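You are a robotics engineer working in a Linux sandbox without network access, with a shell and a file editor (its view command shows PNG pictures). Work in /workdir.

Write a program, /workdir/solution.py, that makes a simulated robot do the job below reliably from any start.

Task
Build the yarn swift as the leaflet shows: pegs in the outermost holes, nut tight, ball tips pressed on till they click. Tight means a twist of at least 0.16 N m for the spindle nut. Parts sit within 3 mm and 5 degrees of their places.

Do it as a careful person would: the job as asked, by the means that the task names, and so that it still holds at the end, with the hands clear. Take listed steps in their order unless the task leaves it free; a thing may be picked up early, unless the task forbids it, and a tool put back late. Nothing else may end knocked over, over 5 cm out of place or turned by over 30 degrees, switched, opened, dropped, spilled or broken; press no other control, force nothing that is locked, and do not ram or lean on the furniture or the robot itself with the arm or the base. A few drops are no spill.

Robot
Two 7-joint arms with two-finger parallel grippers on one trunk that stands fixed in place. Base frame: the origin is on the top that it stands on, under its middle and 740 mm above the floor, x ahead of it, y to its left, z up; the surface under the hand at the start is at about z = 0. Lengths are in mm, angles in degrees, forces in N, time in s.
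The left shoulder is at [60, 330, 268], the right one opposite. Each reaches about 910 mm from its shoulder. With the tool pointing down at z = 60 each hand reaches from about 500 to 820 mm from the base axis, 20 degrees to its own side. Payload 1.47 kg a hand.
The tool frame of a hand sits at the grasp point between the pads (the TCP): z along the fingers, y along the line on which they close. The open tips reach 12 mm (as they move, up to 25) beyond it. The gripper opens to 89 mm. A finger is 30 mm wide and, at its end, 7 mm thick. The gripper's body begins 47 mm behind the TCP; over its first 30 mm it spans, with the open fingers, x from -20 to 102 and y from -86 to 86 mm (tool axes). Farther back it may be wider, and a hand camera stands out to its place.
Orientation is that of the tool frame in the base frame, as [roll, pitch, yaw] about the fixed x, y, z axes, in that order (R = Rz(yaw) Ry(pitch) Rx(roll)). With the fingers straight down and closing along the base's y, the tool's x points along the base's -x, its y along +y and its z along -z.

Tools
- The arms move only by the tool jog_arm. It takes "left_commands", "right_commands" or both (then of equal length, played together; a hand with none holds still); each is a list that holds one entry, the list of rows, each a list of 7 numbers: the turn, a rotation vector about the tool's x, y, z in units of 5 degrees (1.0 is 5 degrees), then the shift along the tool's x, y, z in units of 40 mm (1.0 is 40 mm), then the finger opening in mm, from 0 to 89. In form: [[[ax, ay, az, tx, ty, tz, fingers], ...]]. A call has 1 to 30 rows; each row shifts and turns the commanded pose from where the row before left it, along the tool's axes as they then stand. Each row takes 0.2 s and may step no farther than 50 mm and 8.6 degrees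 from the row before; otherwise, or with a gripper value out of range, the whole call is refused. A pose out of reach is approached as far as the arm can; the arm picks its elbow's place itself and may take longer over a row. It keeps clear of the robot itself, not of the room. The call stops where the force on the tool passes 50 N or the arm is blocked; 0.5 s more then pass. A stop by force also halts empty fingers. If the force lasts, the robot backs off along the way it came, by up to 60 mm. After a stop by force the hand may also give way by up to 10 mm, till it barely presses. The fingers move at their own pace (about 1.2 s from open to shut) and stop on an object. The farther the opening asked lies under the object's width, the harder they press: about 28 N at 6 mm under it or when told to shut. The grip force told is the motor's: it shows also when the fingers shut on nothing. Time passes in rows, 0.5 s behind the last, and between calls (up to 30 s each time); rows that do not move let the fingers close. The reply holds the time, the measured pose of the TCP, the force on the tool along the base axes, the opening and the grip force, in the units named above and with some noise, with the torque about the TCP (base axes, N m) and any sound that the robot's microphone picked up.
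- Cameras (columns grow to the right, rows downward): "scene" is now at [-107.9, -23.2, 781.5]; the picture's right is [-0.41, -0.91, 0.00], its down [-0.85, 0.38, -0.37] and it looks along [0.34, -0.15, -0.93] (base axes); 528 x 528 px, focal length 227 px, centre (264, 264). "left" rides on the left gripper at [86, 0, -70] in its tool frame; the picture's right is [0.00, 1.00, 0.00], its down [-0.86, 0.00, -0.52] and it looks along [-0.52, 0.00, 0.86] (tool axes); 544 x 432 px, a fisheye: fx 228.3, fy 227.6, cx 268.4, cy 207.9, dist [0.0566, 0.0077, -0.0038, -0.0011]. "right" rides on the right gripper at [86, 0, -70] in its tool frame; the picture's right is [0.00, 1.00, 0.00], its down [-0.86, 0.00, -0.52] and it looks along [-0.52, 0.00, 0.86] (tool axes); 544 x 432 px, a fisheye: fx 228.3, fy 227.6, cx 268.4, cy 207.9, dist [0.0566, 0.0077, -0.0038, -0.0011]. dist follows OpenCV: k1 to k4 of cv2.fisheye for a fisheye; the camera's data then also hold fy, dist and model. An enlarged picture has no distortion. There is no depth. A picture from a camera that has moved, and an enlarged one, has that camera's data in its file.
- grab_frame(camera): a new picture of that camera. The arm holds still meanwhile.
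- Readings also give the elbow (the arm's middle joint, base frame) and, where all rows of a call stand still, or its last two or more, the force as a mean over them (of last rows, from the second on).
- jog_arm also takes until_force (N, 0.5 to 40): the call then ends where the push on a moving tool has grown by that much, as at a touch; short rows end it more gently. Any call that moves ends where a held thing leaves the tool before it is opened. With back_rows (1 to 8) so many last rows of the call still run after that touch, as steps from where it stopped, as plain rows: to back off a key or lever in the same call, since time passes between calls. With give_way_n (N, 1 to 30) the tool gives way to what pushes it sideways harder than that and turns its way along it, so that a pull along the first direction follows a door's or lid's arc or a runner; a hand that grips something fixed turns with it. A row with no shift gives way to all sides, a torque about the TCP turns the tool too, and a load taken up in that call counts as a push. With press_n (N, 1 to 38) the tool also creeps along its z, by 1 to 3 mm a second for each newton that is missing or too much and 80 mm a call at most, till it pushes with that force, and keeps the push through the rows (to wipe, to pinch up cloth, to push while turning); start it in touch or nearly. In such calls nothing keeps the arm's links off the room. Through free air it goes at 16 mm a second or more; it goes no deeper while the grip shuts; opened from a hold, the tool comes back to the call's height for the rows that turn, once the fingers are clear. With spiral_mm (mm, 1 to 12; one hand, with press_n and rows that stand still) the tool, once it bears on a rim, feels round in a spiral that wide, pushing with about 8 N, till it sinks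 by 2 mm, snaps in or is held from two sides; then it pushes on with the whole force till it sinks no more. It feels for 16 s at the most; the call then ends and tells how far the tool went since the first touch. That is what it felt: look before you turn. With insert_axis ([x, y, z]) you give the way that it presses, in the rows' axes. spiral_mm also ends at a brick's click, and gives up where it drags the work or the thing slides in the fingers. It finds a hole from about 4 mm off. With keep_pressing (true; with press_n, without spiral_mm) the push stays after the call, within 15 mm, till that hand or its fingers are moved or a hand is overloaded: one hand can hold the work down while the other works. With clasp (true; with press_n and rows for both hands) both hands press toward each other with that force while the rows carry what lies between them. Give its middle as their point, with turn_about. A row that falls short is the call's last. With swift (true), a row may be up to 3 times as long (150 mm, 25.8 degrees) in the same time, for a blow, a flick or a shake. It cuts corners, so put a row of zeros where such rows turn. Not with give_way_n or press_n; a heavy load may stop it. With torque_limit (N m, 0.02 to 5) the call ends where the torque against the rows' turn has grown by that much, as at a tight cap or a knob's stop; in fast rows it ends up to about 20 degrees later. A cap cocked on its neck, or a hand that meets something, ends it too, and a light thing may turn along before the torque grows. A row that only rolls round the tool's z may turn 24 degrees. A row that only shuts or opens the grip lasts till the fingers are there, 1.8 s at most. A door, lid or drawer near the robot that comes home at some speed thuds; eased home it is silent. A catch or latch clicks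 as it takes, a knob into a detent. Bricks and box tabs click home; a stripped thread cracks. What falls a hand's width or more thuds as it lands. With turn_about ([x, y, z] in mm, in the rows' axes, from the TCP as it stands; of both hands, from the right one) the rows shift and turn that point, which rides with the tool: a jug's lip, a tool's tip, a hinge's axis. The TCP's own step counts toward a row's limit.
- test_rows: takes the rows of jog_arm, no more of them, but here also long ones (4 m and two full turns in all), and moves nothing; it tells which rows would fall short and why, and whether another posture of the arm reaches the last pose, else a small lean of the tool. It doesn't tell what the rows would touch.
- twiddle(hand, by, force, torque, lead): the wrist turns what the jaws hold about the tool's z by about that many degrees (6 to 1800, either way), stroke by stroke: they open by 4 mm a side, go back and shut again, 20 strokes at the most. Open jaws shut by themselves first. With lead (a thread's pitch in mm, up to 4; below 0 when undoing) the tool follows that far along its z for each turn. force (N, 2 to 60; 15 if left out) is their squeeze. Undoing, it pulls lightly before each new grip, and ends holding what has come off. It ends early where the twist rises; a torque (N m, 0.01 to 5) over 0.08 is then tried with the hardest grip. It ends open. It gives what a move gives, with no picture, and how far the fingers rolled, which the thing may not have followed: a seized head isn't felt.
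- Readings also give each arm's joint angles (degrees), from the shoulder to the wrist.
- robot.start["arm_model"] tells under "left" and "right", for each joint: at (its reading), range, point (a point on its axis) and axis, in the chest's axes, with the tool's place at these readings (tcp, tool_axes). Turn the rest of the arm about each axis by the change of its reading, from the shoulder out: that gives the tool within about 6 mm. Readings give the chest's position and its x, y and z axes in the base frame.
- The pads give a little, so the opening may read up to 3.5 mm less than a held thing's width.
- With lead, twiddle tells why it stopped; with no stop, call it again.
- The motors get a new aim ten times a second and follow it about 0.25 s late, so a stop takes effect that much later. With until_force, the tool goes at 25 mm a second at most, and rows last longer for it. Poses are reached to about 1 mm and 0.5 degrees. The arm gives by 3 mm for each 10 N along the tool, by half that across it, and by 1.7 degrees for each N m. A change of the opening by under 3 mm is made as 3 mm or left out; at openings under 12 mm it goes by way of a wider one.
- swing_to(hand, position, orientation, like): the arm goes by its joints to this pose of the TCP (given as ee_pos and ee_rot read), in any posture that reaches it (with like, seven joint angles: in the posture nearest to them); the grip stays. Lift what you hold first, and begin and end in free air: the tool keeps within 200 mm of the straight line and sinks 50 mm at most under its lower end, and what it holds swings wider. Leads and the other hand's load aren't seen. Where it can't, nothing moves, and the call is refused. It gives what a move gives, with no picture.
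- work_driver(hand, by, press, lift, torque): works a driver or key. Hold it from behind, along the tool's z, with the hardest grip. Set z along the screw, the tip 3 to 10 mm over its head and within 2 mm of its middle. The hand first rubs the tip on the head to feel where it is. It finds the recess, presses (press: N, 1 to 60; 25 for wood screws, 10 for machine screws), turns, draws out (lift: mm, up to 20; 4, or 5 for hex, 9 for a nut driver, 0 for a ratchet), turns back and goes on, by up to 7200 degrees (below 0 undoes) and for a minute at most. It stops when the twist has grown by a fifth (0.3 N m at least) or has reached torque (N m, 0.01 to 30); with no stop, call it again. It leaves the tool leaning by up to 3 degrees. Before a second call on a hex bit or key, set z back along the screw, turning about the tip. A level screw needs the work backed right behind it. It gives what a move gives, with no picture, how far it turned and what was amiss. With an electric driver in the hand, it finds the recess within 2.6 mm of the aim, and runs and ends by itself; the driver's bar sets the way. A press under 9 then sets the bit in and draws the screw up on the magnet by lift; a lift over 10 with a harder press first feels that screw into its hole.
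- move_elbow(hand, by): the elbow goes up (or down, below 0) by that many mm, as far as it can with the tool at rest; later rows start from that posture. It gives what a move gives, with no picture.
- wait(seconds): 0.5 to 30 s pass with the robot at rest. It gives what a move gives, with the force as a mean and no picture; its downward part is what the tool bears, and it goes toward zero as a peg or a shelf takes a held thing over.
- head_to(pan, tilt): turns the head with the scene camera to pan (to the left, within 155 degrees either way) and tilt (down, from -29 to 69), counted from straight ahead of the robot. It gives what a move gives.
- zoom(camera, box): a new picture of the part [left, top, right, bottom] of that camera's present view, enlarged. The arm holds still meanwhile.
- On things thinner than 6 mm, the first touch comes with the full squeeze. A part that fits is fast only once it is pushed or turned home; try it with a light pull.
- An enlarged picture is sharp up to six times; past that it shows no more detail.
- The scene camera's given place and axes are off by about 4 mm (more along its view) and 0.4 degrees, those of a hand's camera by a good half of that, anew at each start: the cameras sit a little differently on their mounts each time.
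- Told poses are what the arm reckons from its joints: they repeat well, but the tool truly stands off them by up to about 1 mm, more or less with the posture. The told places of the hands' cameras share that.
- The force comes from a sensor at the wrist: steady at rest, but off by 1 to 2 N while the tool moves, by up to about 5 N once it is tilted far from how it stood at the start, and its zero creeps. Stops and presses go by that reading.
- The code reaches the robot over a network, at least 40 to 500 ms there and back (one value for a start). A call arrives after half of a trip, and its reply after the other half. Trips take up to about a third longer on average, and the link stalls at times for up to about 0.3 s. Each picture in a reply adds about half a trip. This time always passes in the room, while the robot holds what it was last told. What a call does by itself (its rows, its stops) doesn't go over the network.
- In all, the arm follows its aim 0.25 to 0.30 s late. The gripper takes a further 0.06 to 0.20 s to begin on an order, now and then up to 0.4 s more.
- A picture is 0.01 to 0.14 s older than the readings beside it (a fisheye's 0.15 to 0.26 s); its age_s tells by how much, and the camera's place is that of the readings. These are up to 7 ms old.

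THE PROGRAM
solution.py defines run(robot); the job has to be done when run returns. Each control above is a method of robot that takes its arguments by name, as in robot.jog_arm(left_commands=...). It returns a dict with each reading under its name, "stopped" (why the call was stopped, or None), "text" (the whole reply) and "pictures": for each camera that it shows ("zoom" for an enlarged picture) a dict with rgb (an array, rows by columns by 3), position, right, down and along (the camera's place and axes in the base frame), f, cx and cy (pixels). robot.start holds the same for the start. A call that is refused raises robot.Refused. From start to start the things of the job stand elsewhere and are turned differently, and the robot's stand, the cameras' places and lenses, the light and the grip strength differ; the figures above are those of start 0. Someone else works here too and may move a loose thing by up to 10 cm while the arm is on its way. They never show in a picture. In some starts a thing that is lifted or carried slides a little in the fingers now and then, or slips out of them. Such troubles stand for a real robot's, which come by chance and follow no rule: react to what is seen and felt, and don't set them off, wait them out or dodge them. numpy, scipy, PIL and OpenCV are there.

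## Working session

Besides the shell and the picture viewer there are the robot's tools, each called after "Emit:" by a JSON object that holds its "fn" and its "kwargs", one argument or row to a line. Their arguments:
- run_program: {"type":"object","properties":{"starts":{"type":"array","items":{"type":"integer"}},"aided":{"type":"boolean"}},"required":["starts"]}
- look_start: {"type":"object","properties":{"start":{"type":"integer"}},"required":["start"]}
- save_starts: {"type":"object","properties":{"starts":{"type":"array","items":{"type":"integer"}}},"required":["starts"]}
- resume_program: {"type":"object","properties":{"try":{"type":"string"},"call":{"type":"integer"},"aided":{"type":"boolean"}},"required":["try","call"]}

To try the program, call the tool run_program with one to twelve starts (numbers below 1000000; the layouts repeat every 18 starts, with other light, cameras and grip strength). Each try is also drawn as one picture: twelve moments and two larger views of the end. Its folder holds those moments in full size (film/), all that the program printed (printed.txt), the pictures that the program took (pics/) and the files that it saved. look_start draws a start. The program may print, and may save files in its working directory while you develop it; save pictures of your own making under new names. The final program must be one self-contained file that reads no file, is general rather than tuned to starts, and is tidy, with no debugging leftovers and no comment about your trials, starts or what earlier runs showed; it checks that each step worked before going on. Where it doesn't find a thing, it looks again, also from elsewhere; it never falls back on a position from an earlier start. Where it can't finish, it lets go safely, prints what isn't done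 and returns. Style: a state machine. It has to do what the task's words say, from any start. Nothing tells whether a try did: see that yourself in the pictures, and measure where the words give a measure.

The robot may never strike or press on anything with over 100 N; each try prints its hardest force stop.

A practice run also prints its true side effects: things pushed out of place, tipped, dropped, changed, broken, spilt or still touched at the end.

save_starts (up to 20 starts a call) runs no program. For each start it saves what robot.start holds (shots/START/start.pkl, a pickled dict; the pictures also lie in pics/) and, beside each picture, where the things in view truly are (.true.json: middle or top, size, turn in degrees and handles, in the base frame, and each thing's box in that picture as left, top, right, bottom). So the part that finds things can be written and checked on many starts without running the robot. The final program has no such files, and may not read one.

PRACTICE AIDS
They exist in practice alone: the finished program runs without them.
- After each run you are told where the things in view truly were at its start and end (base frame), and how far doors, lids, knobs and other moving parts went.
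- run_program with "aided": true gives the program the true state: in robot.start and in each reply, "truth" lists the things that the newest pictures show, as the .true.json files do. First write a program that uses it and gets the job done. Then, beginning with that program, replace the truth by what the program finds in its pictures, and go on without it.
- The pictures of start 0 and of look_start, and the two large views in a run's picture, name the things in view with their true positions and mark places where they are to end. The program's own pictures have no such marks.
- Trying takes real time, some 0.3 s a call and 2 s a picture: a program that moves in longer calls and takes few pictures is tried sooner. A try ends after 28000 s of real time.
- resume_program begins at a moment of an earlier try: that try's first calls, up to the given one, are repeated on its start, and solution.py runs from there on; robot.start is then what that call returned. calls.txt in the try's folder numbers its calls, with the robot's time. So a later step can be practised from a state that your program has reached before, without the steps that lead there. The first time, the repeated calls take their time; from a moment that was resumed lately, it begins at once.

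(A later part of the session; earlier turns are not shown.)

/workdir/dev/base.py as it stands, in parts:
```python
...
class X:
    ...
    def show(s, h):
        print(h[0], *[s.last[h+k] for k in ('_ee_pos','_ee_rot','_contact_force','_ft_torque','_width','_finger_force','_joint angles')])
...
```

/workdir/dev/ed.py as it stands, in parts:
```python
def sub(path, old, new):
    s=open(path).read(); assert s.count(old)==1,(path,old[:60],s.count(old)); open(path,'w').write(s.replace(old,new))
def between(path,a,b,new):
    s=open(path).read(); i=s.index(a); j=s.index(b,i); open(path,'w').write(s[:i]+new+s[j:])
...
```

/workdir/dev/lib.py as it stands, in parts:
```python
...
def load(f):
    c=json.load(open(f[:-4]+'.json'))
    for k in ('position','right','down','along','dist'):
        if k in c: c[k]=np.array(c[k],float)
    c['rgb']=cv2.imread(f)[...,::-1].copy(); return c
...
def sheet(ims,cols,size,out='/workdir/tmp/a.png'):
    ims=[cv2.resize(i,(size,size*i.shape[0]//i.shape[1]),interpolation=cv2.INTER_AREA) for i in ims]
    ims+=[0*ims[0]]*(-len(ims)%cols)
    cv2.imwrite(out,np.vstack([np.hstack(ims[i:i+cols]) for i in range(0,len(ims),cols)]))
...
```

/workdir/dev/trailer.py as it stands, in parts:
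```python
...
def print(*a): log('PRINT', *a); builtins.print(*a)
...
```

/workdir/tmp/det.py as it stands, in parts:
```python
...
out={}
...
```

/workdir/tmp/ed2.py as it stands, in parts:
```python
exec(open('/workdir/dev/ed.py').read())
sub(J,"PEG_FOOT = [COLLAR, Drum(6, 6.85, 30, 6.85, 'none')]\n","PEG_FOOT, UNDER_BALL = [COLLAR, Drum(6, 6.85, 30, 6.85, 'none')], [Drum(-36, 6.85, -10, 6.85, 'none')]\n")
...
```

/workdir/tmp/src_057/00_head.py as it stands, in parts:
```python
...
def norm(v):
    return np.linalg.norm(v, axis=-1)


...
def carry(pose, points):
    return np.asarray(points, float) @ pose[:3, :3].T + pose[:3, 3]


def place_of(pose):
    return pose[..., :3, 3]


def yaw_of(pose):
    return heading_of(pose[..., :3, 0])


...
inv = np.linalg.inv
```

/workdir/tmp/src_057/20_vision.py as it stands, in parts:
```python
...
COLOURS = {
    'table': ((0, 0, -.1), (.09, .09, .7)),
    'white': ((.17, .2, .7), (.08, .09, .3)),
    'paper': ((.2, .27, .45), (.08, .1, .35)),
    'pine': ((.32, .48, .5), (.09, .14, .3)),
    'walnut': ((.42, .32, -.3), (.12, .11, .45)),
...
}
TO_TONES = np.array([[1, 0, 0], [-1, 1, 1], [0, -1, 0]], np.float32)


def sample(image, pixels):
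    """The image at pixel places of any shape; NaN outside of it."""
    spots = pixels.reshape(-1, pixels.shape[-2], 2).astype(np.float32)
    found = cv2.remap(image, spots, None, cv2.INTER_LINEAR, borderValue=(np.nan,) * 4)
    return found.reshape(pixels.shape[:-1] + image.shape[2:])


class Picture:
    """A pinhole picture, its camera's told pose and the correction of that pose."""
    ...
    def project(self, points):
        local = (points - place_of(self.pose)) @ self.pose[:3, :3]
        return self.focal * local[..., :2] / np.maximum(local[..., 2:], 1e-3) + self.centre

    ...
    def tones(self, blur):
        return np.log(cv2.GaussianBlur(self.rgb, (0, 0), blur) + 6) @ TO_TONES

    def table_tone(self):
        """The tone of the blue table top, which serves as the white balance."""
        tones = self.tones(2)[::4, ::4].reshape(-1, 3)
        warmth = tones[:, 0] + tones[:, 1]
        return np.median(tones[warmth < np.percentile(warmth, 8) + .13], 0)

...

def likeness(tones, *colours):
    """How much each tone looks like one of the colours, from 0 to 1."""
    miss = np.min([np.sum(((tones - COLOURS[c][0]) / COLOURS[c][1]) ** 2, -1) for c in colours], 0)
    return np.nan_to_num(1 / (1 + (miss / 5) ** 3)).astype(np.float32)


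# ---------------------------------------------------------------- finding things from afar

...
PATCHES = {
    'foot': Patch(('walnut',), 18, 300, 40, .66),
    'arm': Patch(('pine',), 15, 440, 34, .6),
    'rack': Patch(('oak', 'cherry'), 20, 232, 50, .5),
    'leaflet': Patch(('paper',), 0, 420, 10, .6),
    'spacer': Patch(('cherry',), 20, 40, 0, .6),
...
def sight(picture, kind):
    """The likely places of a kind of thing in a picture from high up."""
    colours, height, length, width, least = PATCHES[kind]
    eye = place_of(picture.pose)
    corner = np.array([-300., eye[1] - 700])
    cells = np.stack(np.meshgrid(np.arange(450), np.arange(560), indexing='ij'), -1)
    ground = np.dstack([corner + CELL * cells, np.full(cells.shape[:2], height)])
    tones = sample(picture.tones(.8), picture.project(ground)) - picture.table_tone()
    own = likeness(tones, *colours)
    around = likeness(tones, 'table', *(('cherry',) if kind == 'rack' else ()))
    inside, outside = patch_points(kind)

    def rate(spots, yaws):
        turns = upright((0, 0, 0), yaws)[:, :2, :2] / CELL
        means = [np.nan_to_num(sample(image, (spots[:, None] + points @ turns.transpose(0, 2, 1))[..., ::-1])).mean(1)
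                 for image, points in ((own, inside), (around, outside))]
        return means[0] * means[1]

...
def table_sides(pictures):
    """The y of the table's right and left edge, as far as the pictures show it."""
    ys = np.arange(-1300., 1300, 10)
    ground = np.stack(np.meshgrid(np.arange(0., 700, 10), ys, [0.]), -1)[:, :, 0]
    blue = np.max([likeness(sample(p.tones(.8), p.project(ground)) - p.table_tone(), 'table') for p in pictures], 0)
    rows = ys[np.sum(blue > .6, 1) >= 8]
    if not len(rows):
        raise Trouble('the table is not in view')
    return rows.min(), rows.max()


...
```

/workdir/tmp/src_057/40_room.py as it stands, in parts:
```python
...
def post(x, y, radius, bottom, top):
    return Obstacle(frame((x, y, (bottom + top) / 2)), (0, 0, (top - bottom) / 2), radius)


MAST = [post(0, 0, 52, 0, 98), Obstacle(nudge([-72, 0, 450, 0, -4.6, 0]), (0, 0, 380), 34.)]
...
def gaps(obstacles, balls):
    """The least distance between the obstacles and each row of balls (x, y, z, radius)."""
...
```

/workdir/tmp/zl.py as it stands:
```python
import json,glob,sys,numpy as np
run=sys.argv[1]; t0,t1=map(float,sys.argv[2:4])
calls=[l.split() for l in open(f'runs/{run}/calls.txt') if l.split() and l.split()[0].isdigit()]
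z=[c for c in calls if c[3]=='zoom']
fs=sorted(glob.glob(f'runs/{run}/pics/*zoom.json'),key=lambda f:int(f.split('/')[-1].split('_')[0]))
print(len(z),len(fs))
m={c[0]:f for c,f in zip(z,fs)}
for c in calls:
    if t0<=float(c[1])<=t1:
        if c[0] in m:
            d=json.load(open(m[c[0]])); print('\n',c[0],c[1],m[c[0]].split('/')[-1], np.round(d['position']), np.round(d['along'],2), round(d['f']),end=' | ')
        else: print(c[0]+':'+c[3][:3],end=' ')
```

```bash
cd /workdir && cat > tmp/e1.py <<'EOF'
exec(open('/workdir/dev/ed.py').read())
between(V, "def likeness(tones, *colours):", "# ---------------------------------------------------------------- finding things from afar", '''def likeness(tones, table, *colours):
    """How much each tone looks like one of the colours, from 0 to 1. Bright light may wash a colour out."""
    misses = []
    for middle, spread in (COLOURS[colour] for colour in colours):
        washed_out = np.minimum((table + middle) @ inv(TO_TONES), math.log(255 + BLACK)) @ TO_TONES
        misses += [np.sum(((tones - tone) / spread) ** 2, -1) for tone in (table + middle, washed_out)]
    return np.nan_to_num(1 / (1 + (np.min(misses, 0) / 5) ** 3)).astype(np.float32)


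''')
sub(V, "[0, -1, 0]], np.float32)\n", "[0, -1, 0]], np.float32)\nBLACK = 6\n")
sub(V, "(0, 0), blur) + 6) @ TO_TONES", "(0, 0), blur) + BLACK) @ TO_TONES")
sub(V, """    tones = sample(picture.tones(.8), picture.project(ground)) - picture.table_tone()
    own = likeness(tones, *colours)
    around = likeness(tones, 'table', """, """    tones, table = sample(picture.tones(.8), picture.project(ground)), picture.table_tone()
    own = likeness(tones, table, *colours)
    around = likeness(tones, table, 'table', """)
sub(V, "p.project(ground)) - p.table_tone(), 'table')", "p.project(ground)), p.table_tone(), 'table')")
EOF
cat dev/ed.py; python3 tmp/e1.py; diff tmp/src_057/20_vision.py src/20_vision.py; grep -n likeness src/*.py; cat tmp/det.py
```

```text
def sub(path, old, new):
    s=open(path).read(); assert s.count(old)==1,(path,old[:60],s.count(old)); open(path,'w').write(s.replace(old,new))
def between(path,a,b,new):
    s=open(path).read(); i=s.index(a); j=s.index(b,i); open(path,'w').write(s[:i]+new+s[j:])
H,P,V,A,R,L,J=[f'/workdir/src/{n}.py' for n in '00_head 10_parts 20_vision 30_arms 40_room 50_plan 60_job'.split()]
17a18
> BLACK = 6
58c59
<         return np.log(cv2.GaussianBlur(self.rgb, (0, 0), blur) + 6) @ TO_TONES
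---
>         return np.log(cv2.GaussianBlur(self.rgb, (0, 0), blur) + BLACK) @ TO_TONES
74,77c75,81
< def likeness(tones, *colours):
<     """How much each tone looks like one of the colours, from 0 to 1."""
<     miss = np.min([np.sum(((tones - COLOURS[c][0]) / COLOURS[c][1]) ** 2, -1) for c in colours], 0)
<     return np.nan_to_num(1 / (1 + (miss / 5) ** 3)).astype(np.float32)
---
> def likeness(tones, table, *colours):
>     """How much each tone looks like one of the colours, from 0 to 1. Bright light may wash a colour out."""
>     misses = []
>     for middle, spread in (COLOURS[colour] for colour in colours):
>         washed_out = np.minimum((table + middle) @ inv(TO_TONES), math.log(255 + BLACK)) @ TO_TONES
>         misses += [np.sum(((tones - tone) / spread) ** 2, -1) for tone in (table + middle, washed_out)]
>     return np.nan_to_num(1 / (1 + (np.min(misses, 0) / 5) ** 3)).astype(np.float32)
123,125c127,129
<     tones = sample(picture.tones(.8), picture.project(ground)) - picture.table_tone()
<     own = likeness(tones, *colours)
<     around = likeness(tones, 'table', *(('cherry',) if kind == 'rack' else ()))
---
>     tones, table = sample(picture.tones(.8), picture.project(ground)), picture.table_tone()
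>     own = likeness(tones, table, *colours)
>     around = likeness(tones, table, 'table', *(('cherry',) if kind == 'rack' else ()))
159c163
<     blue = np.max([likeness(sample(p.tones(.8), p.project(ground)) - p.table_tone(), 'table') for p in pictures], 0)
---
>     blue = np.max([likeness(sample(p.tones(.8), p.project(ground)), p.table_tone(), 'table') for p in pictures], 0)
src/20_vision.py:75:def likeness(tones, table, *colours):
src/20_vision.py:128:    own = likeness(tones, table, *colours)
src/20_vision.py:129:    around = likeness(tones, table, 'table', *(('cherry',) if kind == 'rack' else ()))
src/20_vision.py:163:    blue = np.max([likeness(sample(p.tones(.8), p.project(ground)), p.table_tone(), 'table') for p in pictures], 0)
exec(open('dev/lib.py').read())
N=dict(foot=2,arm=2,rack=1,leaflet=1,spacer=1,washer=2,nut=1,ball=4)
out={}
for st in range(18):
    t=time.time()
    fs=sorted(glob.glob(glob.glob(f'runs/0[01][09]_start{st}')[0]+'/pics/*zoom.png'))[:3]
    ps=[Picture(load(f)) for f in fs]; s=f'{st}:'; out[st]={}
    for k,n in N.items():
        al=sorted([f for p in ps for f in sight(p,k,n+1)],key=lambda f:-f.score); keep=[]
        for f in al:
            if all(np.any(abs(carry(inv(g.pose),place_of(f.pose))[:2])>.7*np.array([PATCHES[k].length,PATCHES[k].width or PATCHES[k].length])) for g in keep): keep.append(f)
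        s+=f' {k[:2]} '+' '.join('%d'%(100*f.score) for f in keep[:n])+('|%d'%(100*keep[n].score) if len(keep)>n else '')
        out[st][k]=[f.pose for f in keep[:n]]
    print(s,'%.1f'%(time.time()-t))
pickle.dump(out,open('tmp/layouts.pkl','wb'))
```

```bash
cd /workdir && cat > tmp/det2.py <<'EOF'
exec(open('dev/lib.py').read())
cv2.setNumThreads(1)
N=dict(foot=2,arm=2,rack=1,leaflet=1,spacer=1,washer=2,nut=1,ball=4)
new=likeness
def old(tones, table, *colours):
    miss = np.min([np.sum(((tones-table - COLOURS[c][0]) / COLOURS[c][1]) ** 2, -1) for c in colours], 0)
    return np.nan_to_num(1 / (1 + (miss / 5) ** 3)).astype(np.float32)
F=json.load(open('runs/057_start155/pics/005_zoom.json'))['f']
def surveys():
    out={}
    for d in sorted(glob.glob('runs/0*_start*')):
        fs=[]
        for f in sorted(glob.glob(d+'/pics/0[012]?_zoom.json')):
            c=json.load(open(f))
            if abs(c['position'][2]-500)<6 and abs(c['position'][0]-396)<6 and c['along'][2]<-.97: fs.append(f[:-5]+'.png')
        if len(fs)>=3: out[int(d.split('start')[1])]=fs[:3]
    return out
def scores(ps,kinds):
    r={}; robot=MAST+[post(60,y,64,0,290) for y in (330,-330)]
    for k in kinds:
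        n=N[k]
        al=sorted([s for p in ps for s in sight(p,k) if gaps(robot,np.linspace([*place_of(s.pose),6],[*place_of(p.pose),6],60))>0],key=lambda f:-f.score); keep=[]
        for f in al:
            if all(np.any(abs(carry(inv(g.pose),place_of(f.pose))[:2])>.7*np.array([PATCHES[k].length,max(PATCHES[k].width or PATCHES[k].length,30)])) for g in keep): keep.append(f)
        r[k]=[(f.score,place_of(f.pose)[:2],float(yaw_of(f.pose))) for f in keep[:n+2]]
    return r
if __name__=='__main__':
    S=surveys(); w=int(sys.argv[1]); out={}
    for st in sorted(S)[w::2]:
        ps=[Picture(load(f)) for f in S[st]]; t=time.time(); out[st]={'G':[float(np.exp(p.table_tone()[2])) for p in ps]}
        for name,likeness in (('old',old),('new',new)): out[st][name]=scores(ps,N)
        print(st,'%.1f'%(time.time()-t),flush=True)
        pickle.dump(out,open(f'tmp/det2_{w}.pkl','wb'))
EOF
export OMP_NUM_THREADS=1 OPENBLAS_NUM_THREADS=1; (python3 tmp/det2.py 0 > tmp/o1.txt 2>&1 & python3 tmp/det2.py 1 > tmp/o2.txt 2>&1; wait); tail -n 3 tmp/o1.txt tmp/o2.txt
```

```text
==> tmp/o1.txt <==

==> tmp/o2.txt <==
```

```bash
cd /workdir && cat runs/057_start155/pics/005_zoom.json | tr -d ' \n'; echo; cat runs/057_start155/pics/004_zoom.json | tr -d ' \n'
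```

```text
{"position":[396.3,-148.5,500.2],"right":[-0.0003,-1.0,0.0006],"down":[-0.8579,0.0006,0.5139],"along":[-0.5139,-0.0003,-0.8579],"f":289.9,"cx":267.6,"cy":448.5,"age_s":0.242}
{"position":[396.3,-148.5,500.2],"right":[-0.0005,-1.0,0.0006],"down":[-0.8579,0.0008,0.5139],"along":[-0.5139,-0.0002,-0.8579],"f":332.9,"cx":267.5,"cy":118.1,"age_s":0.242}
```

```bash
cd /workdir && sed -i "s/and c\['along'\]\[2\]<-.97:/and c['cy']>400:/" tmp/det2.py && export OMP_NUM_THREADS=1 OPENBLAS_NUM_THREADS=1; (python3 tmp/det2.py 0 > tmp/o1.txt 2>&1 & python3 tmp/det2.py 1 > tmp/o2.txt 2>&1; wait); tail -n 3 tmp/o1.txt tmp/o2.txt
```

```text
Still running in the background as job /tmp/bash_jobs.1000/927decc7bed8 (pid 12825).
```

```bash
cd /workdir && tail -n 2 tmp/o1.txt tmp/o2.txt; cat > tmp/det3.py <<'EOF'
import pickle,numpy as np
N=dict(foot=2,arm=2,rack=1,leaflet=1,spacer=1,washer=2,nut=1,ball=4)
D={**pickle.load(open('tmp/det2_0.pkl','rb')),**pickle.load(open('tmp/det2_1.pkl','rb'))}
print(len(D),'brightest',sorted([(round(max(d['G'])),s) for s,d in D.items()])[::-1][:8],'darkest',sorted([(round(min(d['G'])),s) for s,d in D.items()])[:5])
for k,n in N.items():
    for v in ('old','new'):
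        lo=sorted((round(d[v][k][n-1][0],2) if len(d[v][k])>=n else 0,s) for s,d in D.items())
        hi=sorted((round(d[v][k][n][0],2) if len(d[v][k])>n else 0,s) for s,d in D.items())[::-1]
        print(k,v,'weakest',lo[:5],'false',hi[:4])
    print('    moved',[(s,) for s,d in D.items() if any(min([np.linalg.norm(a[1]-b[1]) for b in d['old'][k][:n]],default=99)>12 for a in d['new'][k][:n])])
EOF
python3 tmp/det3.py
```

```text
==> tmp/o1.txt <==
112 21.4
114 21.4

==> tmp/o2.txt <==
113 20.9
115 22.4
52 brightest [(171, 83), (150, 74), (147, 93), (146, 91), (146, 89), (146, 73), (145, 115), (145, 86)] darkest [(78, 80), (79, 67), (79, 68), (81, 76), (82, 112)]
foot old weakest [(1.25, 83), (1.3, 109), (1.35, 71), (1.35, 73), (1.36, 89)] false [(0.96, 98), (0.96, 86), (0.94, 99), (0.93, 90)]
foot new weakest [(1.25, 83), (1.3, 109), (1.35, 71), (1.35, 73), (1.36, 89)] false [(0.96, 98), (0.96, 86), (0.94, 99), (0.93, 90)]
    moved []
arm old weakest [(0.73, 83), (1.14, 113), (1.15, 91), (1.17, 73), (1.18, 109)] false [(0.81, 71), (0.8, 107), (0.8, 100), (0.79, 101)]
arm new weakest [(1.46, 68), (1.48, 97), (1.49, 104), (1.5, 77), (1.5, 86)] false [(0.82, 71), (0.81, 100), (0.8, 107), (0.79, 101)]
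    moved []
rack old weakest [(1.3, 112), (1.54, 110), (1.65, 83), (1.68, 66), (1.69, 90)] false [(1.69, 69), (1.69, 68), (1.66, 95), (1.64, 102)]
rack new weakest [(1.3, 112), (1.54, 110), (1.65, 83), (1.68, 66), (1.69, 90)] false [(1.69, 69), (1.69, 68), (1.66, 95), (1.64, 102)]
    moved []
leaflet old weakest [(1.4, 110), (1.46, 72), (1.52, 96), (1.53, 76), (1.56, 90)] false [(1.01, 72), (1.0, 90), (0.89, 76), (0.83, 79)]
leaflet new weakest [(1.4, 110), (1.46, 72), (1.52, 96), (1.53, 76), (1.56, 90)] false [(1.01, 72), (1.0, 90), (0.89, 76), (0.83, 79)]
    moved []
spacer old weakest [(1.46, 110), (1.46, 113), (1.47, 76), (1.49, 112), (1.55, 77)] false [(0.93, 79), (0.93, 74), (0.92, 92), (0.92, 78)]
spacer new weakest [(1.46, 110), (1.46, 113), (1.47, 76), (1.49, 112), (1.55, 77)] false [(0.93, 79), (0.93, 74), (0.92, 92), (0.92, 78)]
    moved []
washer old weakest [(1.32, 89), (1.33, 54), (1.33, 64), (1.33, 66), (1.33, 67)] false [(0.99, 83), (0.97, 114), (0.95, 113), (0.93, 109)]
washer new weakest [(1.32, 89), (1.33, 54), (1.33, 64), (1.33, 66), (1.33, 67)] false [(1.3, 73), (1.26, 91), (1.24, 74), (1.22, 93)]
    moved []
nut old weakest [(1.66, 70), (1.66, 88), (1.67, 82), (1.67, 106), (1.68, 89)] false [(0.78, 84), (0.76, 88), (0.75, 107), (0.75, 106)]
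nut new weakest [(1.66, 70), (1.66, 88), (1.67, 82), (1.67, 106), (1.68, 89)] false [(0.78, 84), (0.76, 88), (0.75, 107), (0.75, 106)]
    moved []
ball old weakest [(1.95, 101), (1.97, 83), (2.02, 74), (2.05, 112), (2.06, 94)] false [(0, 115), (0, 114), (0, 113), (0, 112)]
ball new weakest [(1.95, 101), (1.97, 83), (2.02, 74), (2.05, 112), (2.06, 94)] false [(0, 115), (0, 114), (0, 113), (0, 112)]
    moved []
```

```bash
cd /workdir && python3 tmp/zl.py 057_start150 0 1500 | awk '{print substr($0,1,150)}' | sed -n 1,140p
```

```text
128 128
1:swi 2:swi 3:swi 
 4 9.1 005_zoom.json [ 397. -729.  500.] [-0.52 -0.   -0.86] 337 | 
 5 10.1 006_zoom.json [ 396. -729.  500.] [-0.52 -0.   -0.86] 290 | 6:swi 
 7 13.1 008_zoom.json [ 396. -279.  500.] [-0.52  0.   -0.86] 337 | 
 8 14.1 009_zoom.json [ 397. -279.  500.] [-0.52  0.   -0.86] 290 | 9:swi 10:swi 11:swi 
 12 20.9 015_zoom.json [395. 170. 499.] [-0.52 -0.   -0.86] 328 | 
 13 21.9 016_zoom.json [395. 170. 499.] [-0.52 -0.   -0.86] 290 | 14:swi 15:swi 16:swi 17:swi 18:jog 
 19 47.1 024_zoom.json [ 289. -233.  178.] [-0.68 -0.52 -0.51] 550 | 20:jog 21:jog 22:jog 23:jog 24:jog 25:jog 26:jog 27:jog 28:jog 29:jog 30:swi 31:j
 38 81.3 049_zoom.json [ 254. -380.  240.] [ 0.09  0.51 -0.86] 1017 | 39:swi 
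 40 85.0 052_zoom.json [ 354. -280.  240.] [-0.51 -0.08 -0.86] 1017 | 41:swi 
 42 88.8 054_zoom.json [ 225. -220.  240.] [ 0.25 -0.45 -0.86] 1018 | 43:swi 
 44 90.8 057_zoom.json [ 271. -278.  230.] [-0.1  -0.51 -0.86] 707 | 45:swi 46:jog 
 47 97.9 061_zoom.json [434. 163. 167.] [-0.5  -0.11 -0.86] 765 | 48:jog 49:jog 50:jog 51:jog 52:swi 53:swi 54:swi 55:swi 56:swi 
 57 117.2 074_zoom.json [396. 145. 500.] [-0.52 -0.   -0.85] 290 | 58:jog 59:swi 60:swi 61:swi 
 62 126.8 080_zoom.json [ 319. -223.  270.] [-0.3  -0.42 -0.86] 1691 | 
 63 127.6 081_zoom.json [ 319. -224.  270.] [-0.3  -0.42 -0.86] 290 | 64:swi 65:jog 
 66 133.3 085_zoom.json [509. 165. 166.] [-0.51 -0.11 -0.86] 765 | 67:jog 68:jog 69:jog 70:jog 71:jog 72:jog 
 73 143.9 093_zoom.json [511. 166.  97.] [-0.5  -0.11 -0.86] 779 | 
 74 144.5 094_zoom.json [511. 166.  97.] [-0.5  -0.11 -0.86] 340 | 75:jog 76:jog 77:swi 78:swi 
 79 153.8 100_zoom.json [ 398. -383.  242.] [-0.42  0.3  -0.86] 784 | 
 80 154.3 101_zoom.json [ 397. -384.  241.] [-0.42  0.3  -0.86] 337 | 81:jog 82:jog 83:jog 84:jog 85:jog 86:jog 87:jog 88:jog 89:jog 
 90 181.1 114_zoom.json [ 398. -384.  236.] [-0.42  0.3  -0.86] 1512 | 
 91 181.8 115_zoom.json [ 398. -384.  235.] [-0.42  0.3  -0.86] 1145 | 92:swi 93:jog 
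 94 187.6 118_zoom.json [ 438. -792.  174.] [-0.59  0.34 -0.73] 1126 | 95:jog 96:jog 97:jog 98:jog 99:jog 100:jog 
 101 198.3 126_zoom.json [ 439. -793.  104.] [-0.59  0.34 -0.73] 725 | 102:jog 103:jog 104:swi 
 105 206.1 131_zoom.json [ 352. -228.  281.] [-0.53 -0.43 -0.73] 725 | 
 106 206.7 132_zoom.json [ 352. -228.  281.] [-0.53 -0.44 -0.73] 1632 | 107:jog 108:jog 109:jog 110:jog 111:jog 112:jog 113:jog 114:jog 
 115 227.3 142_zoom.json [ 349. -229.  216.] [-0.53 -0.43 -0.73] 1520 | 
 116 228.0 143_zoom.json [ 349. -229.  216.] [-0.53 -0.43 -0.73] 1200 | 117:swi 118:swi 119:jog 
 120 234.6 148_zoom.json [  70. -857.  157.] [ 0.    0.62 -0.79] 1292 | 121:jog 122:jog 123:jog 124:jog 125:jog 126:jog 127:jog 128:jog 
 129 247.2 158_zoom.json [  72. -859.   87.] [ 0.    0.62 -0.79] 808 | 130:jog 131:jog 132:swi 133:swi 
 134 256.3 163_zoom.json [ 360. -278.  243.] [-0.61 -0.1  -0.79] 808 | 
 135 256.9 164_zoom.json [ 360. -279.  243.] [-0.61 -0.1  -0.79] 1640 | 136:jog 137:jog 138:jog 139:jog 140:jog 141:jog 142:jog 
 143 273.5 174_zoom.json [ 360. -280.  225.] [-0.61 -0.1  -0.79] 1483 | 
 144 274.3 175_zoom.json [ 360. -280.  224.] [-0.61 -0.1  -0.79] 1155 | 145:swi 146:jog 
 147 280.2 178_zoom.json [435.  15. 166.] [-0.52  0.02 -0.86] 718 | 148:swi 149:jog 
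 150 284.1 181_zoom.json [407. -60. 167.] [-0.51 -0.07 -0.86] 718 | 151:jog 152:jog 153:jog 154:jog 155:jog 156:jog 
 157 294.8 189_zoom.json [410. -60.  97.] [-0.51 -0.07 -0.86] 753 | 
 158 295.2 190_zoom.json [410. -60.  97.] [-0.51 -0.07 -0.86] 290 | 159:jog 160:jog 161:swi 162:swi 
 163 304.4 195_zoom.json [ 346. -188.  242.] [-0.3  -0.42 -0.86] 750 | 
 164 304.9 197_zoom.json [ 346. -188.  242.] [-0.3  -0.42 -0.86] 290 | 165:jog 166:jog 167:jog 168:jog 169:jog 170:jog 171:jog 
 172 320.6 205_zoom.json [ 345. -188.  236.] [-0.3  -0.42 -0.86] 1591 | 
 173 321.4 207_zoom.json [ 345. -188.  235.] [-0.3  -0.42 -0.86] 819 | 174:swi 175:jog 
 176 326.6 210_zoom.json [440.  16. 167.] [-0.52  0.01 -0.86] 718 | 177:jog 178:jog 179:jog 180:jog 181:jog 182:jog 
 183 337.4 217_zoom.json [440.  16.  96.] [-0.52  0.02 -0.86] 750 | 
 184 337.9 218_zoom.json [440.  15.  96.] [-0.52  0.02 -0.86] 290 | 185:jog 186:jog 187:swi 188:swi 
 189 347.6 224_zoom.json [ 379. -369.  242.] [-0.42  0.3  -0.86] 747 | 
 190 348.1 225_zoom.json [ 379. -368.  242.] [-0.42  0.3  -0.86] 290 | 191:jog 192:jog 193:jog 194:jog 195:jog 196:jog 197:jog 198:jog 199:jog 200:jog
 202 370.9 238_zoom.json [ 380. -369.  236.] [-0.42  0.3  -0.86] 1589 | 
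 203 371.6 239_zoom.json [ 380. -369.  236.] [-0.42  0.3  -0.86] 817 | 204:swi 205:jog 
 206 377.6 243_zoom.json [ 226. -873.  166.] [ 0.13  0.5  -0.86] 1372 | 207:jog 208:jog 209:jog 210:jog 211:jog 212:jog 
 213 388.1 250_zoom.json [ 228. -874.   97.] [ 0.13  0.5  -0.86] 824 | 214:jog 215:jog 216:swi 
 217 395.9 255_zoom.json [ 353. -324.  253.] [-0.48  0.18 -0.86] 826 | 
 218 396.4 256_zoom.json [ 353. -324.  253.] [-0.48  0.18 -0.86] 1694 | 219:jog 220:jog 221:jog 222:jog 223:jog 224:jog 225:jog 226:jog 227:jog 228:jo
 232 420.7 271_zoom.json [ 352. -323.  235.] [-0.48  0.18 -0.86] 1555 | 
 233 421.4 272_zoom.json [ 352. -323.  235.] [-0.48  0.18 -0.86] 1089 | 234:swi 235:swi 236:jog 
 237 428.9 276_zoom.json [ 219. -872.  169.] [-0.36  0.37 -0.86] 1406 | 238:jog 239:jog 240:jog 241:jog 242:jog 243:jog 244:jog 245:jog 
 246 441.8 286_zoom.json [ 222. -873.   98.] [-0.36  0.37 -0.86] 848 | 247:jog 248:jog 249:swi 250:swi 
 251 451.2 291_zoom.json [ 337. -238.  255.] [-0.4  -0.33 -0.85] 848 | 
 252 451.7 292_zoom.json [ 338. -238.  255.] [-0.4  -0.33 -0.85] 1694 | 253:jog 254:jog 255:jog 256:jog 257:jog 258:jog 259:twi 260:twi 261:twi 262:jo
 270 649.4 314_zoom.json [ 323. -364.  236.] [-0.3   0.42 -0.86] 984 | 271:jog 272:swi 
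 273 653.1 317_zoom.json [ 342. -342.  271.] [-0.42  0.3  -0.86] 1694 | 
 274 654.0 318_zoom.json [ 342. -342.  271.] [-0.42  0.3  -0.86] 290 | 275:swi 276:jog 277:jog 278:jog 279:jog 280:jog 281:jog 282:jog 283:jog 284:swi
 285 680.6 330_zoom.json [ 340. -344.  270.] [-0.41  0.31 -0.86] 1694 | 
 286 681.5 331_zoom.json [ 340. -344.  270.] [-0.41  0.31 -0.86] 290 | 287:swi 288:jog 
 289 687.1 334_zoom.json [ 371. -623.  233.] [-0.47  0.21 -0.86] 781 | 290:jog 291:jog 292:jog 293:jog 294:jog 295:jog 
 296 697.9 341_zoom.json [ 374. -623.  162.] [-0.47  0.21 -0.86] 436 | 297:jog 298:jog 299:swi 300:swi 
 301 706.9 346_zoom.json [442. -63. 288.] [-0.31 -0.41 -0.85] 436 | 
 302 707.4 347_zoom.json [442. -63. 288.] [-0.31 -0.41 -0.86] 1666 | 303:jog 304:jog 305:jog 306:jog 307:jog 308:jog 309:jog 310:jog 311:jog 312:jog 3
 321 735.7 367_zoom.json [437. -59. 232.] [-0.31 -0.41 -0.86] 436 | 322:jog 323:jog 324:jog 325:jog 326:jog 327:jog 328:jog 329:jog 330:jog 331:jog 33
 342 768.3 389_zoom.json [438. -59. 308.] [-0.31 -0.41 -0.85] 985 | 
 343 768.9 390_zoom.json [438. -59. 308.] [-0.31 -0.41 -0.86] 1658 | 344:swi 345:swi 346:jog 
 347 776.6 394_zoom.json [ 325. -647.  210.] [-0.56  0.46 -0.69] 727 | 348:jog 349:jog 350:jog 351:jog 352:jog 353:jog 
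 354 787.1 401_zoom.json [ 326. -647.  140.] [-0.56  0.46 -0.69] 469 | 355:jog 356:jog 357:swi 
 358 794.0 406_zoom.json [ 242. -518.  267.] [-0.58  0.42 -0.69] 469 | 
 359 794.6 407_zoom.json [ 242. -518.  267.] [-0.58  0.42 -0.69] 1594 | 360:jog 361:jog 362:jog 363:jog 364:jog 365:jog 366:jog 367:jog 368:jog 369:jo
 373 816.5 421_zoom.json [ 240. -516.  212.] [-0.58  0.41 -0.7 ] 469 | 374:jog 375:jog 376:jog 377:jog 378:jog 379:jog 380:jog 381:jog 382:jog 383:jog
 397 853.1 446_zoom.json [ 231. -510.  299.] [-0.49  0.35 -0.8 ] 988 | 
 398 853.6 447_zoom.json [ 231. -510.  299.] [-0.49  0.35 -0.8 ] 1634 | 399:swi 400:swi 401:jog 
 402 859.0 451_zoom.json [ 254. -625.  232.] [-0.4   0.33 -0.85] 769 | 403:jog 404:jog 405:jog 406:jog 407:jog 408:jog 
 409 869.5 458_zoom.json [ 255. -626.  162.] [-0.4   0.33 -0.85] 441 | 410:jog 411:jog 412:swi 
 413 876.9 463_zoom.json [ 489. -475.  288.] [-0.33  0.4  -0.86] 442 | 
 414 877.5 464_zoom.json [ 489. -475.  288.] [-0.33  0.4  -0.86] 1666 | 415:jog 416:jog 417:jog 418:jog 419:jog 420:jog 421:jog 422:jog 423:jog 424:jo
 430 902.1 480_zoom.json [ 486. -478.  232.] [-0.33  0.4  -0.86] 443 | 431:jog 432:jog 433:jog 434:jog 435:jog 436:jog 437:jog 438:jog 439:jog 440:jog
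 455 939.3 506_zoom.json [ 487. -478.  308.] [-0.33  0.4  -0.86] 1004 | 
 456 939.8 507_zoom.json [ 487. -478.  308.] [-0.33  0.4  -0.86] 1661 | 457:swi 458:swi 459:jog 
 460 945.5 511_zoom.json [  88. -661.  210.] [ 0.3   0.66 -0.69] 728 | 461:jog 462:jog 463:jog 464:jog 465:jog 466:jog 467:jog 468:jog 469:jog 470:jog
 471 960.9 522_zoom.json [  90. -662.  141.] [ 0.3   0.66 -0.69] 469 | 472:jog 473:jog 474:swi 475:swi 
 476 970.9 527_zoom.json [ 193. -106.  266.] [-0.56 -0.45 -0.69] 469 | 
 477 971.5 528_zoom.json [ 193. -106.  266.] [-0.56 -0.45 -0.69] 1594 | 478:jog 479:jog 480:jog 481:jog 482:jog 483:jog 484:jog 485:jog 486:jog 487:jo
 492 994.7 544_zoom.json [ 192. -103.  211.] [-0.56 -0.45 -0.7 ] 470 | 493:jog 494:jog 495:jog 496:jog 497:jog 498:jog 499:jog 500:jog 501:jog 502:jog
 517 1032.4 570_zoom.json [ 177. -117.  308.] [-0.41 -0.32 -0.85] 986 | 
 518 1033.0 571_zoom.json [ 177. -117.  308.] [-0.41 -0.32 -0.85] 1653 | 519:swi 520:swi 521:jog 
 522 1040.5 575_zoom.json [ 284. -737.  166.] [-0.26  0.45 -0.86] 1410 | 523:jog 524:jog 525:jog 526:jog 527:jog 528:jog 
 529 1050.9 582_zoom.json [ 285. -738.   97.] [-0.26  0.45 -0.86] 810 | 530:jog 531:jog 532:swi 533:swi 
 534 1061.5 587_zoom.json [462. -84. 334.] [-0.42 -0.3  -0.85] 810 | 
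 535 1062.1 588_zoom.json [462. -84. 334.] [-0.42 -0.3  -0.85] 1694 | 536:jog 537:jog 538:jog 539:jog 540:jog 541:jog 542:jog 543:jog 544:jog 545:jog 
 552 1088.3 606_zoom.json [460. -81. 279.] [-0.42 -0.3  -0.86] 811 | 
 553 1088.8 607_zoom.json [460. -81. 279.] [-0.42 -0.3  -0.86] 906 | 554:jog 555:jog 556:jog 557:jog 558:jog 559:jog 560:jog 561:jog 562:jog 563:jog 5
 579 1127.0 633_zoom.json [458. -81. 322.] [-0.42 -0.3  -0.86] 966 | 
 580 1127.6 634_zoom.json [458. -81. 322.] [-0.42 -0.3  -0.86] 1648 | 581:swi 582:swi 583:jog 
 584 1136.0 638_zoom.json [  14. -757.  149.] [ 0.34  0.59 -0.73] 1329 | 585:jog 586:jog 587:jog 588:jog 589:jog 590:jog 
 591 1146.4 646_zoom.json [  15. -759.   79.] [ 0.34  0.59 -0.73] 839 | 592:jog 593:jog 594:swi 
 595 1153.6 650_zoom.json [ 166. -553.  317.] [-0.1   0.68 -0.73] 827 | 
 596 1154.2 651_zoom.json [ 166. -553.  317.] [-0.1   0.68 -0.73] 1680 | 597:jog 598:jog 599:jog 600:jog 601:jog 602:jog 603:jog 604:jog 605:jog 606:j
 613 1179.0 668_zoom.json [ 168. -556.  261.] [-0.1   0.68 -0.73] 827 | 
 614 1179.6 669_zoom.json [ 168. -556.  261.] [-0.1   0.68 -0.73] 912 | 615:jog 616:jog 617:jog 618:jog 619:jog 620:jog 621:jog 622:jog 623:jog 624:jo
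 634 1211.3 690_zoom.json [ 212. -528.  313.] [-0.37  0.48 -0.8 ] 950 | 
 635 1212.0 691_zoom.json [ 212. -528.  313.] [-0.37  0.48 -0.8 ] 1622 | 636:swi 637:jog 
 638 1216.4 694_zoom.json [ 198. -799.  167.] [-0.13  0.5  -0.86] 1408 | 639:jog 640:jog 641:jog 642:jog 643:jog 644:jog 
 645 1227.2 701_zoom.json [ 199. -801.   97.] [-0.13  0.5  -0.86] 809 | 646:jog 647:jog 648:swi 
 649 1234.8 705_zoom.json [ 514. -435.  335.] [-0.49  0.17 -0.86] 796 | 
 650 1235.4 706_zoom.json [ 514. -435.  334.] [-0.49  0.17 -0.86] 1694 | 651:jog 652:jog 653:jog 654:jog 655:jog 656:jog 657:jog 658:jog 659:jog 660:j
 664 1256.7 720_zoom.json [ 510. -442.  278.] [-0.49  0.17 -0.86] 796 | 
 665 1257.2 721_zoom.json [ 510. -442.  278.] [-0.49  0.17 -0.86] 907 | 666:jog 667:jog 668:jog 669:jog 670:jog 671:jog 672:jog 673:jog 674:jog 675:jo
 691 1295.6 748_zoom.json [ 511. -441.  321.] [-0.49  0.17 -0.85] 964 | 
 692 1296.2 749_zoom.json [ 511. -441.  321.] [-0.49  0.17 -0.85] 1650 | 693:swi 694:swi 695:jog 
 696 1303.7 753_zoom.json [  98. -639.  166.] [-0.37  0.36 -0.86] 1410 | 697:jog 698:jog 699:jog 700:jog 701:jog 702:jog 
 703 1314.2 760_zoom.json [ 100. -642.   97.] [-0.37  0.37 -0.86] 810 | 704:jog 705:jog 706:swi 707:swi 708:swi 
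 709 1326.2 766_zoom.json [  57. -106.  334.] [ 0.32 -0.41 -0.86] 810 | 
 710 1326.8 767_zoom.json [  57. -106.  334.] [ 0.32 -0.41 -0.86] 1694 | 711:jog 712:jog 713:jog 714:jog 715:jog 716:jog 717:jog 718:jog 719:jog 720:j
 725 1349.1 783_zoom.json [  56. -102.  280.] [ 0.32 -0.41 -0.86] 811 | 
 726 1349.7 784_zoom.json [  56. -102.  280.] [ 0.32 -0.41 -0.85] 907 | 727:jog 728:jog 729:jog 730:jog 731:jog 732:jog 733:jog 734:jog 735:jog 736:jo
 747 1382.1 805_zoom.json [  56. -102.  322.] [ 0.32 -0.4  -0.86] 964 | 
 748 1382.7 806_zoom.json [  56. -102.  322.] [ 0.32 -0.4  -0.86] 1650 | 749:jog 750:swi 751:swi 
 752 1389.7 810_zoom.json [ 340. -345.  270.] [-0.41  0.32 -0.86] 1694 | 
 753 1390.5 811_zoom.json [ 340. -345.  271.] [-0.41  0.32 -0.86] 290 | 754:swi 755:jog 756:jog 757:jog 758:jog 759:jog 760:jog 761:jog 762:jog 763:sw
 764 1417.8 823_zoom.json [ 342. -342.  270.] [-0.42  0.3  -0.86] 1694 | 
 765 1418.6 824_zoom.json [ 342. -342.  270.] [-0.42  0.3  -0.86] 290 | 766:swi 
```

```bash
cd /workdir && cat > tmp/v3.py <<'EOF'
import sys; sys.argv=['x']
__name__='m'
exec(open('tmp/det2.py').read())
D={**pickle.load(open('tmp/det2_0.pkl','rb')),**pickle.load(open('tmp/det2_1.pkl','rb'))}
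S=surveys(); ims=[]
for st in (73,91,74,93,83,114):
    print(st,[(round(a,2),b.round().tolist()) for a,b,c in D[st]['new']['washer']])
    p=D[st]['new']['washer'][2][1]
    for f in S[st]:
        P=Picture(load(f)); s=[x for x in sight(P,'washer') if norm(place_of(x.pose)[:2]-p)<3]
        if s:
            im=P.rgb.astype(np.uint8)[...,::-1].copy(); cv2.circle(im,tuple(int(v) for v in P.project(np.r_[p,6])),16,(0,0,255),1); ims.append(cv2.resize(im,(544,476))); break
for i in (61,74,85):
    ims.append(cv2.resize(pic('057_start150',i).rgb.astype(np.uint8)[...,::-1].copy(),(544,476)))
sheet(ims,3,420)
EOF
python3 tmp/v3.py
```

```text
73 [(1.33, [250.0, -164.0]), (1.33, [122.0, -159.0]), (1.3, [35.0, 923.0]), (1.3, [35.0, 900.0])]
91 [(1.33, [257.0, -163.0]), (1.33, [125.0, -158.0]), (1.26, [35.0, 921.0]), (1.26, [35.0, 899.0])]
74 [(1.33, [262.0, -762.0]), (1.33, [226.0, -635.0]), (1.24, [-10.0, 176.0]), (1.24, [5.0, 211.0])]
93 [(1.33, [182.0, -190.0]), (1.33, [129.0, -180.0]), (1.22, [42.0, 902.0]), (1.21, [43.0, 925.0])]
83 [(1.33, [70.0, -185.0]), (1.33, [152.0, -180.0]), (1.17, [49.0, 901.0]), (1.17, [45.0, 925.0])]
114 [(1.33, [251.0, -788.0]), (1.33, [74.0, -768.0]), (0.99, [453.0, -232.0]), (0.95, [481.0, -216.0])]
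```

View /workdir/tmp/a.png

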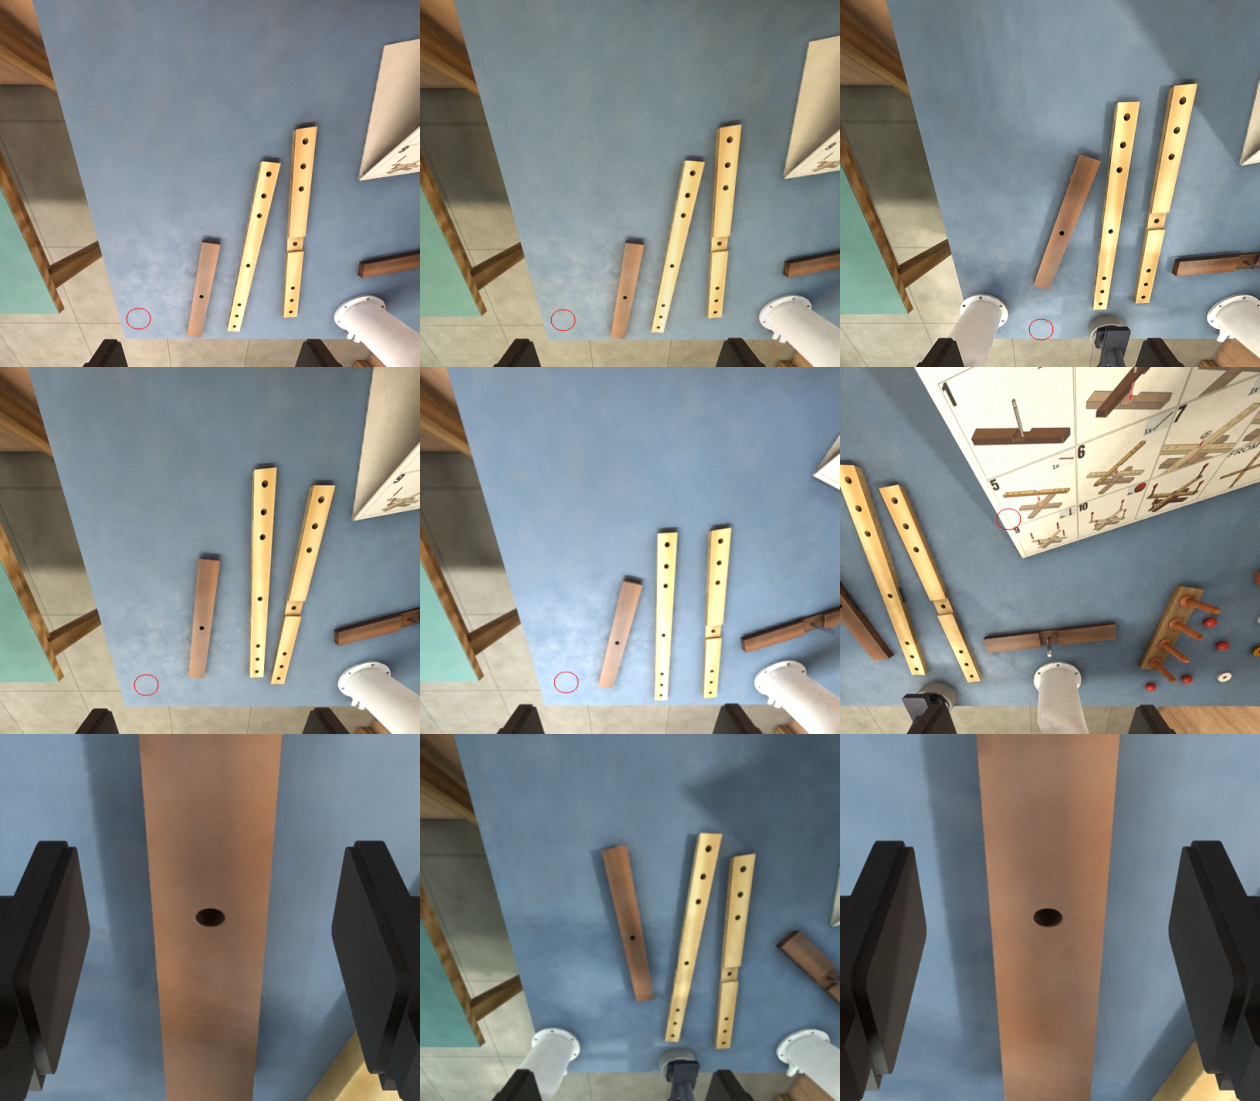

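```bash
cd /workdir && kill -- -$(cat /tmp/bash_jobs.1000/927decc7bed8/pid); cat > tmp/e1.py <<'EOF'
exec(open('/workdir/dev/ed.py').read())
between(V, "def likeness(tones, table, *colours):", "# ---------------------------------------------------------------- finding things from afar", '''def likeness(tones, table, *colours):
    """How much each tone looks like one of the colours, from 0 to 1. Pine may be brighter than a picture can show."""
    looks = {colour: (table + COLOURS[colour][0], COLOURS[colour][1]) for colour in colours}
    if 'pine' in looks:
        middle, spread = looks['pine']
        looks['washed out'] = np.minimum(middle @ inv(TO_TONES), math.log(255 + BLACK)) @ TO_TONES, spread
    miss = np.min([np.sum(((tones - middle) / spread) ** 2, -1) for middle, spread in looks.values()], 0)
    return np.nan_to_num(1 / (1 + (miss / 5) ** 3)).astype(np.float32)


''')
EOF
python3 tmp/e1.py; sed -i "s/for name,likeness in (('old',old),('new',new)): out\[st\]\[name\]=scores(ps,N)/out[st]['new']=out[st]['old']=scores(ps,N)/" tmp/det2.py;  export OMP_NUM_THREADS=1 OPENBLAS_NUM_THREADS=1; (timeout 570 python3 tmp/det2.py 0 > tmp/o1.txt 2>&1 & timeout 570 python3 tmp/det2.py 1 > tmp/o2.txt 2>&1; wait); tail -n 1 tmp/o1.txt tmp/o2.txt; python3 tmp/det3.py | grep -v "old\|moved"
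```

```text
==> tmp/o1.txt <==
156 11.0

==> tmp/o2.txt <==
157 9.6
94 brightest [(173, 155), (171, 83), (168, 153), (154, 131), (152, 157), (151, 148), (150, 149), (150, 74)] darkest [(78, 80), (79, 67), (79, 68), (81, 76), (82, 112)]
foot new weakest [(1.25, 83), (1.3, 109), (1.3, 119), (1.32, 129), (1.33, 153)] false [(1.03, 132), (0.97, 130), (0.96, 117), (0.96, 98)]
arm new weakest [(1.38, 116), (1.42, 143), (1.46, 68), (1.48, 97), (1.48, 122)] false [(0.83, 118), (0.82, 71), (0.81, 137), (0.81, 100)]
rack new weakest [(1.3, 112), (1.54, 110), (1.65, 83), (1.66, 119), (1.67, 126)] false [(1.69, 69), (1.69, 68), (1.66, 157), (1.66, 136)]
leaflet new weakest [(1.4, 110), (1.41, 130), (1.44, 148), (1.46, 72), (1.5, 150)] false [(1.01, 72), (1.0, 90), (0.89, 76), (0.83, 79)]
spacer new weakest [(1.46, 110), (1.46, 113), (1.47, 76), (1.48, 148), (1.49, 112)] false [(1.01, 150), (0.93, 79), (0.93, 74), (0.92, 92)]
washer new weakest [(1.32, 89), (1.32, 126), (1.32, 156), (1.33, 54), (1.33, 64)] false [(0.99, 83), (0.97, 114), (0.96, 152), (0.95, 113)]
nut new weakest [(1.62, 142), (1.64, 124), (1.66, 70), (1.66, 88), (1.67, 82)] false [(0.82, 145), (0.78, 138), (0.78, 84), (0.77, 125)]
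ball new weakest [(1.83, 116), (1.91, 148), (1.95, 101), (1.97, 83), (2.02, 74)] false [(0, 157), (0, 156), (0, 155), (0, 154)]
```

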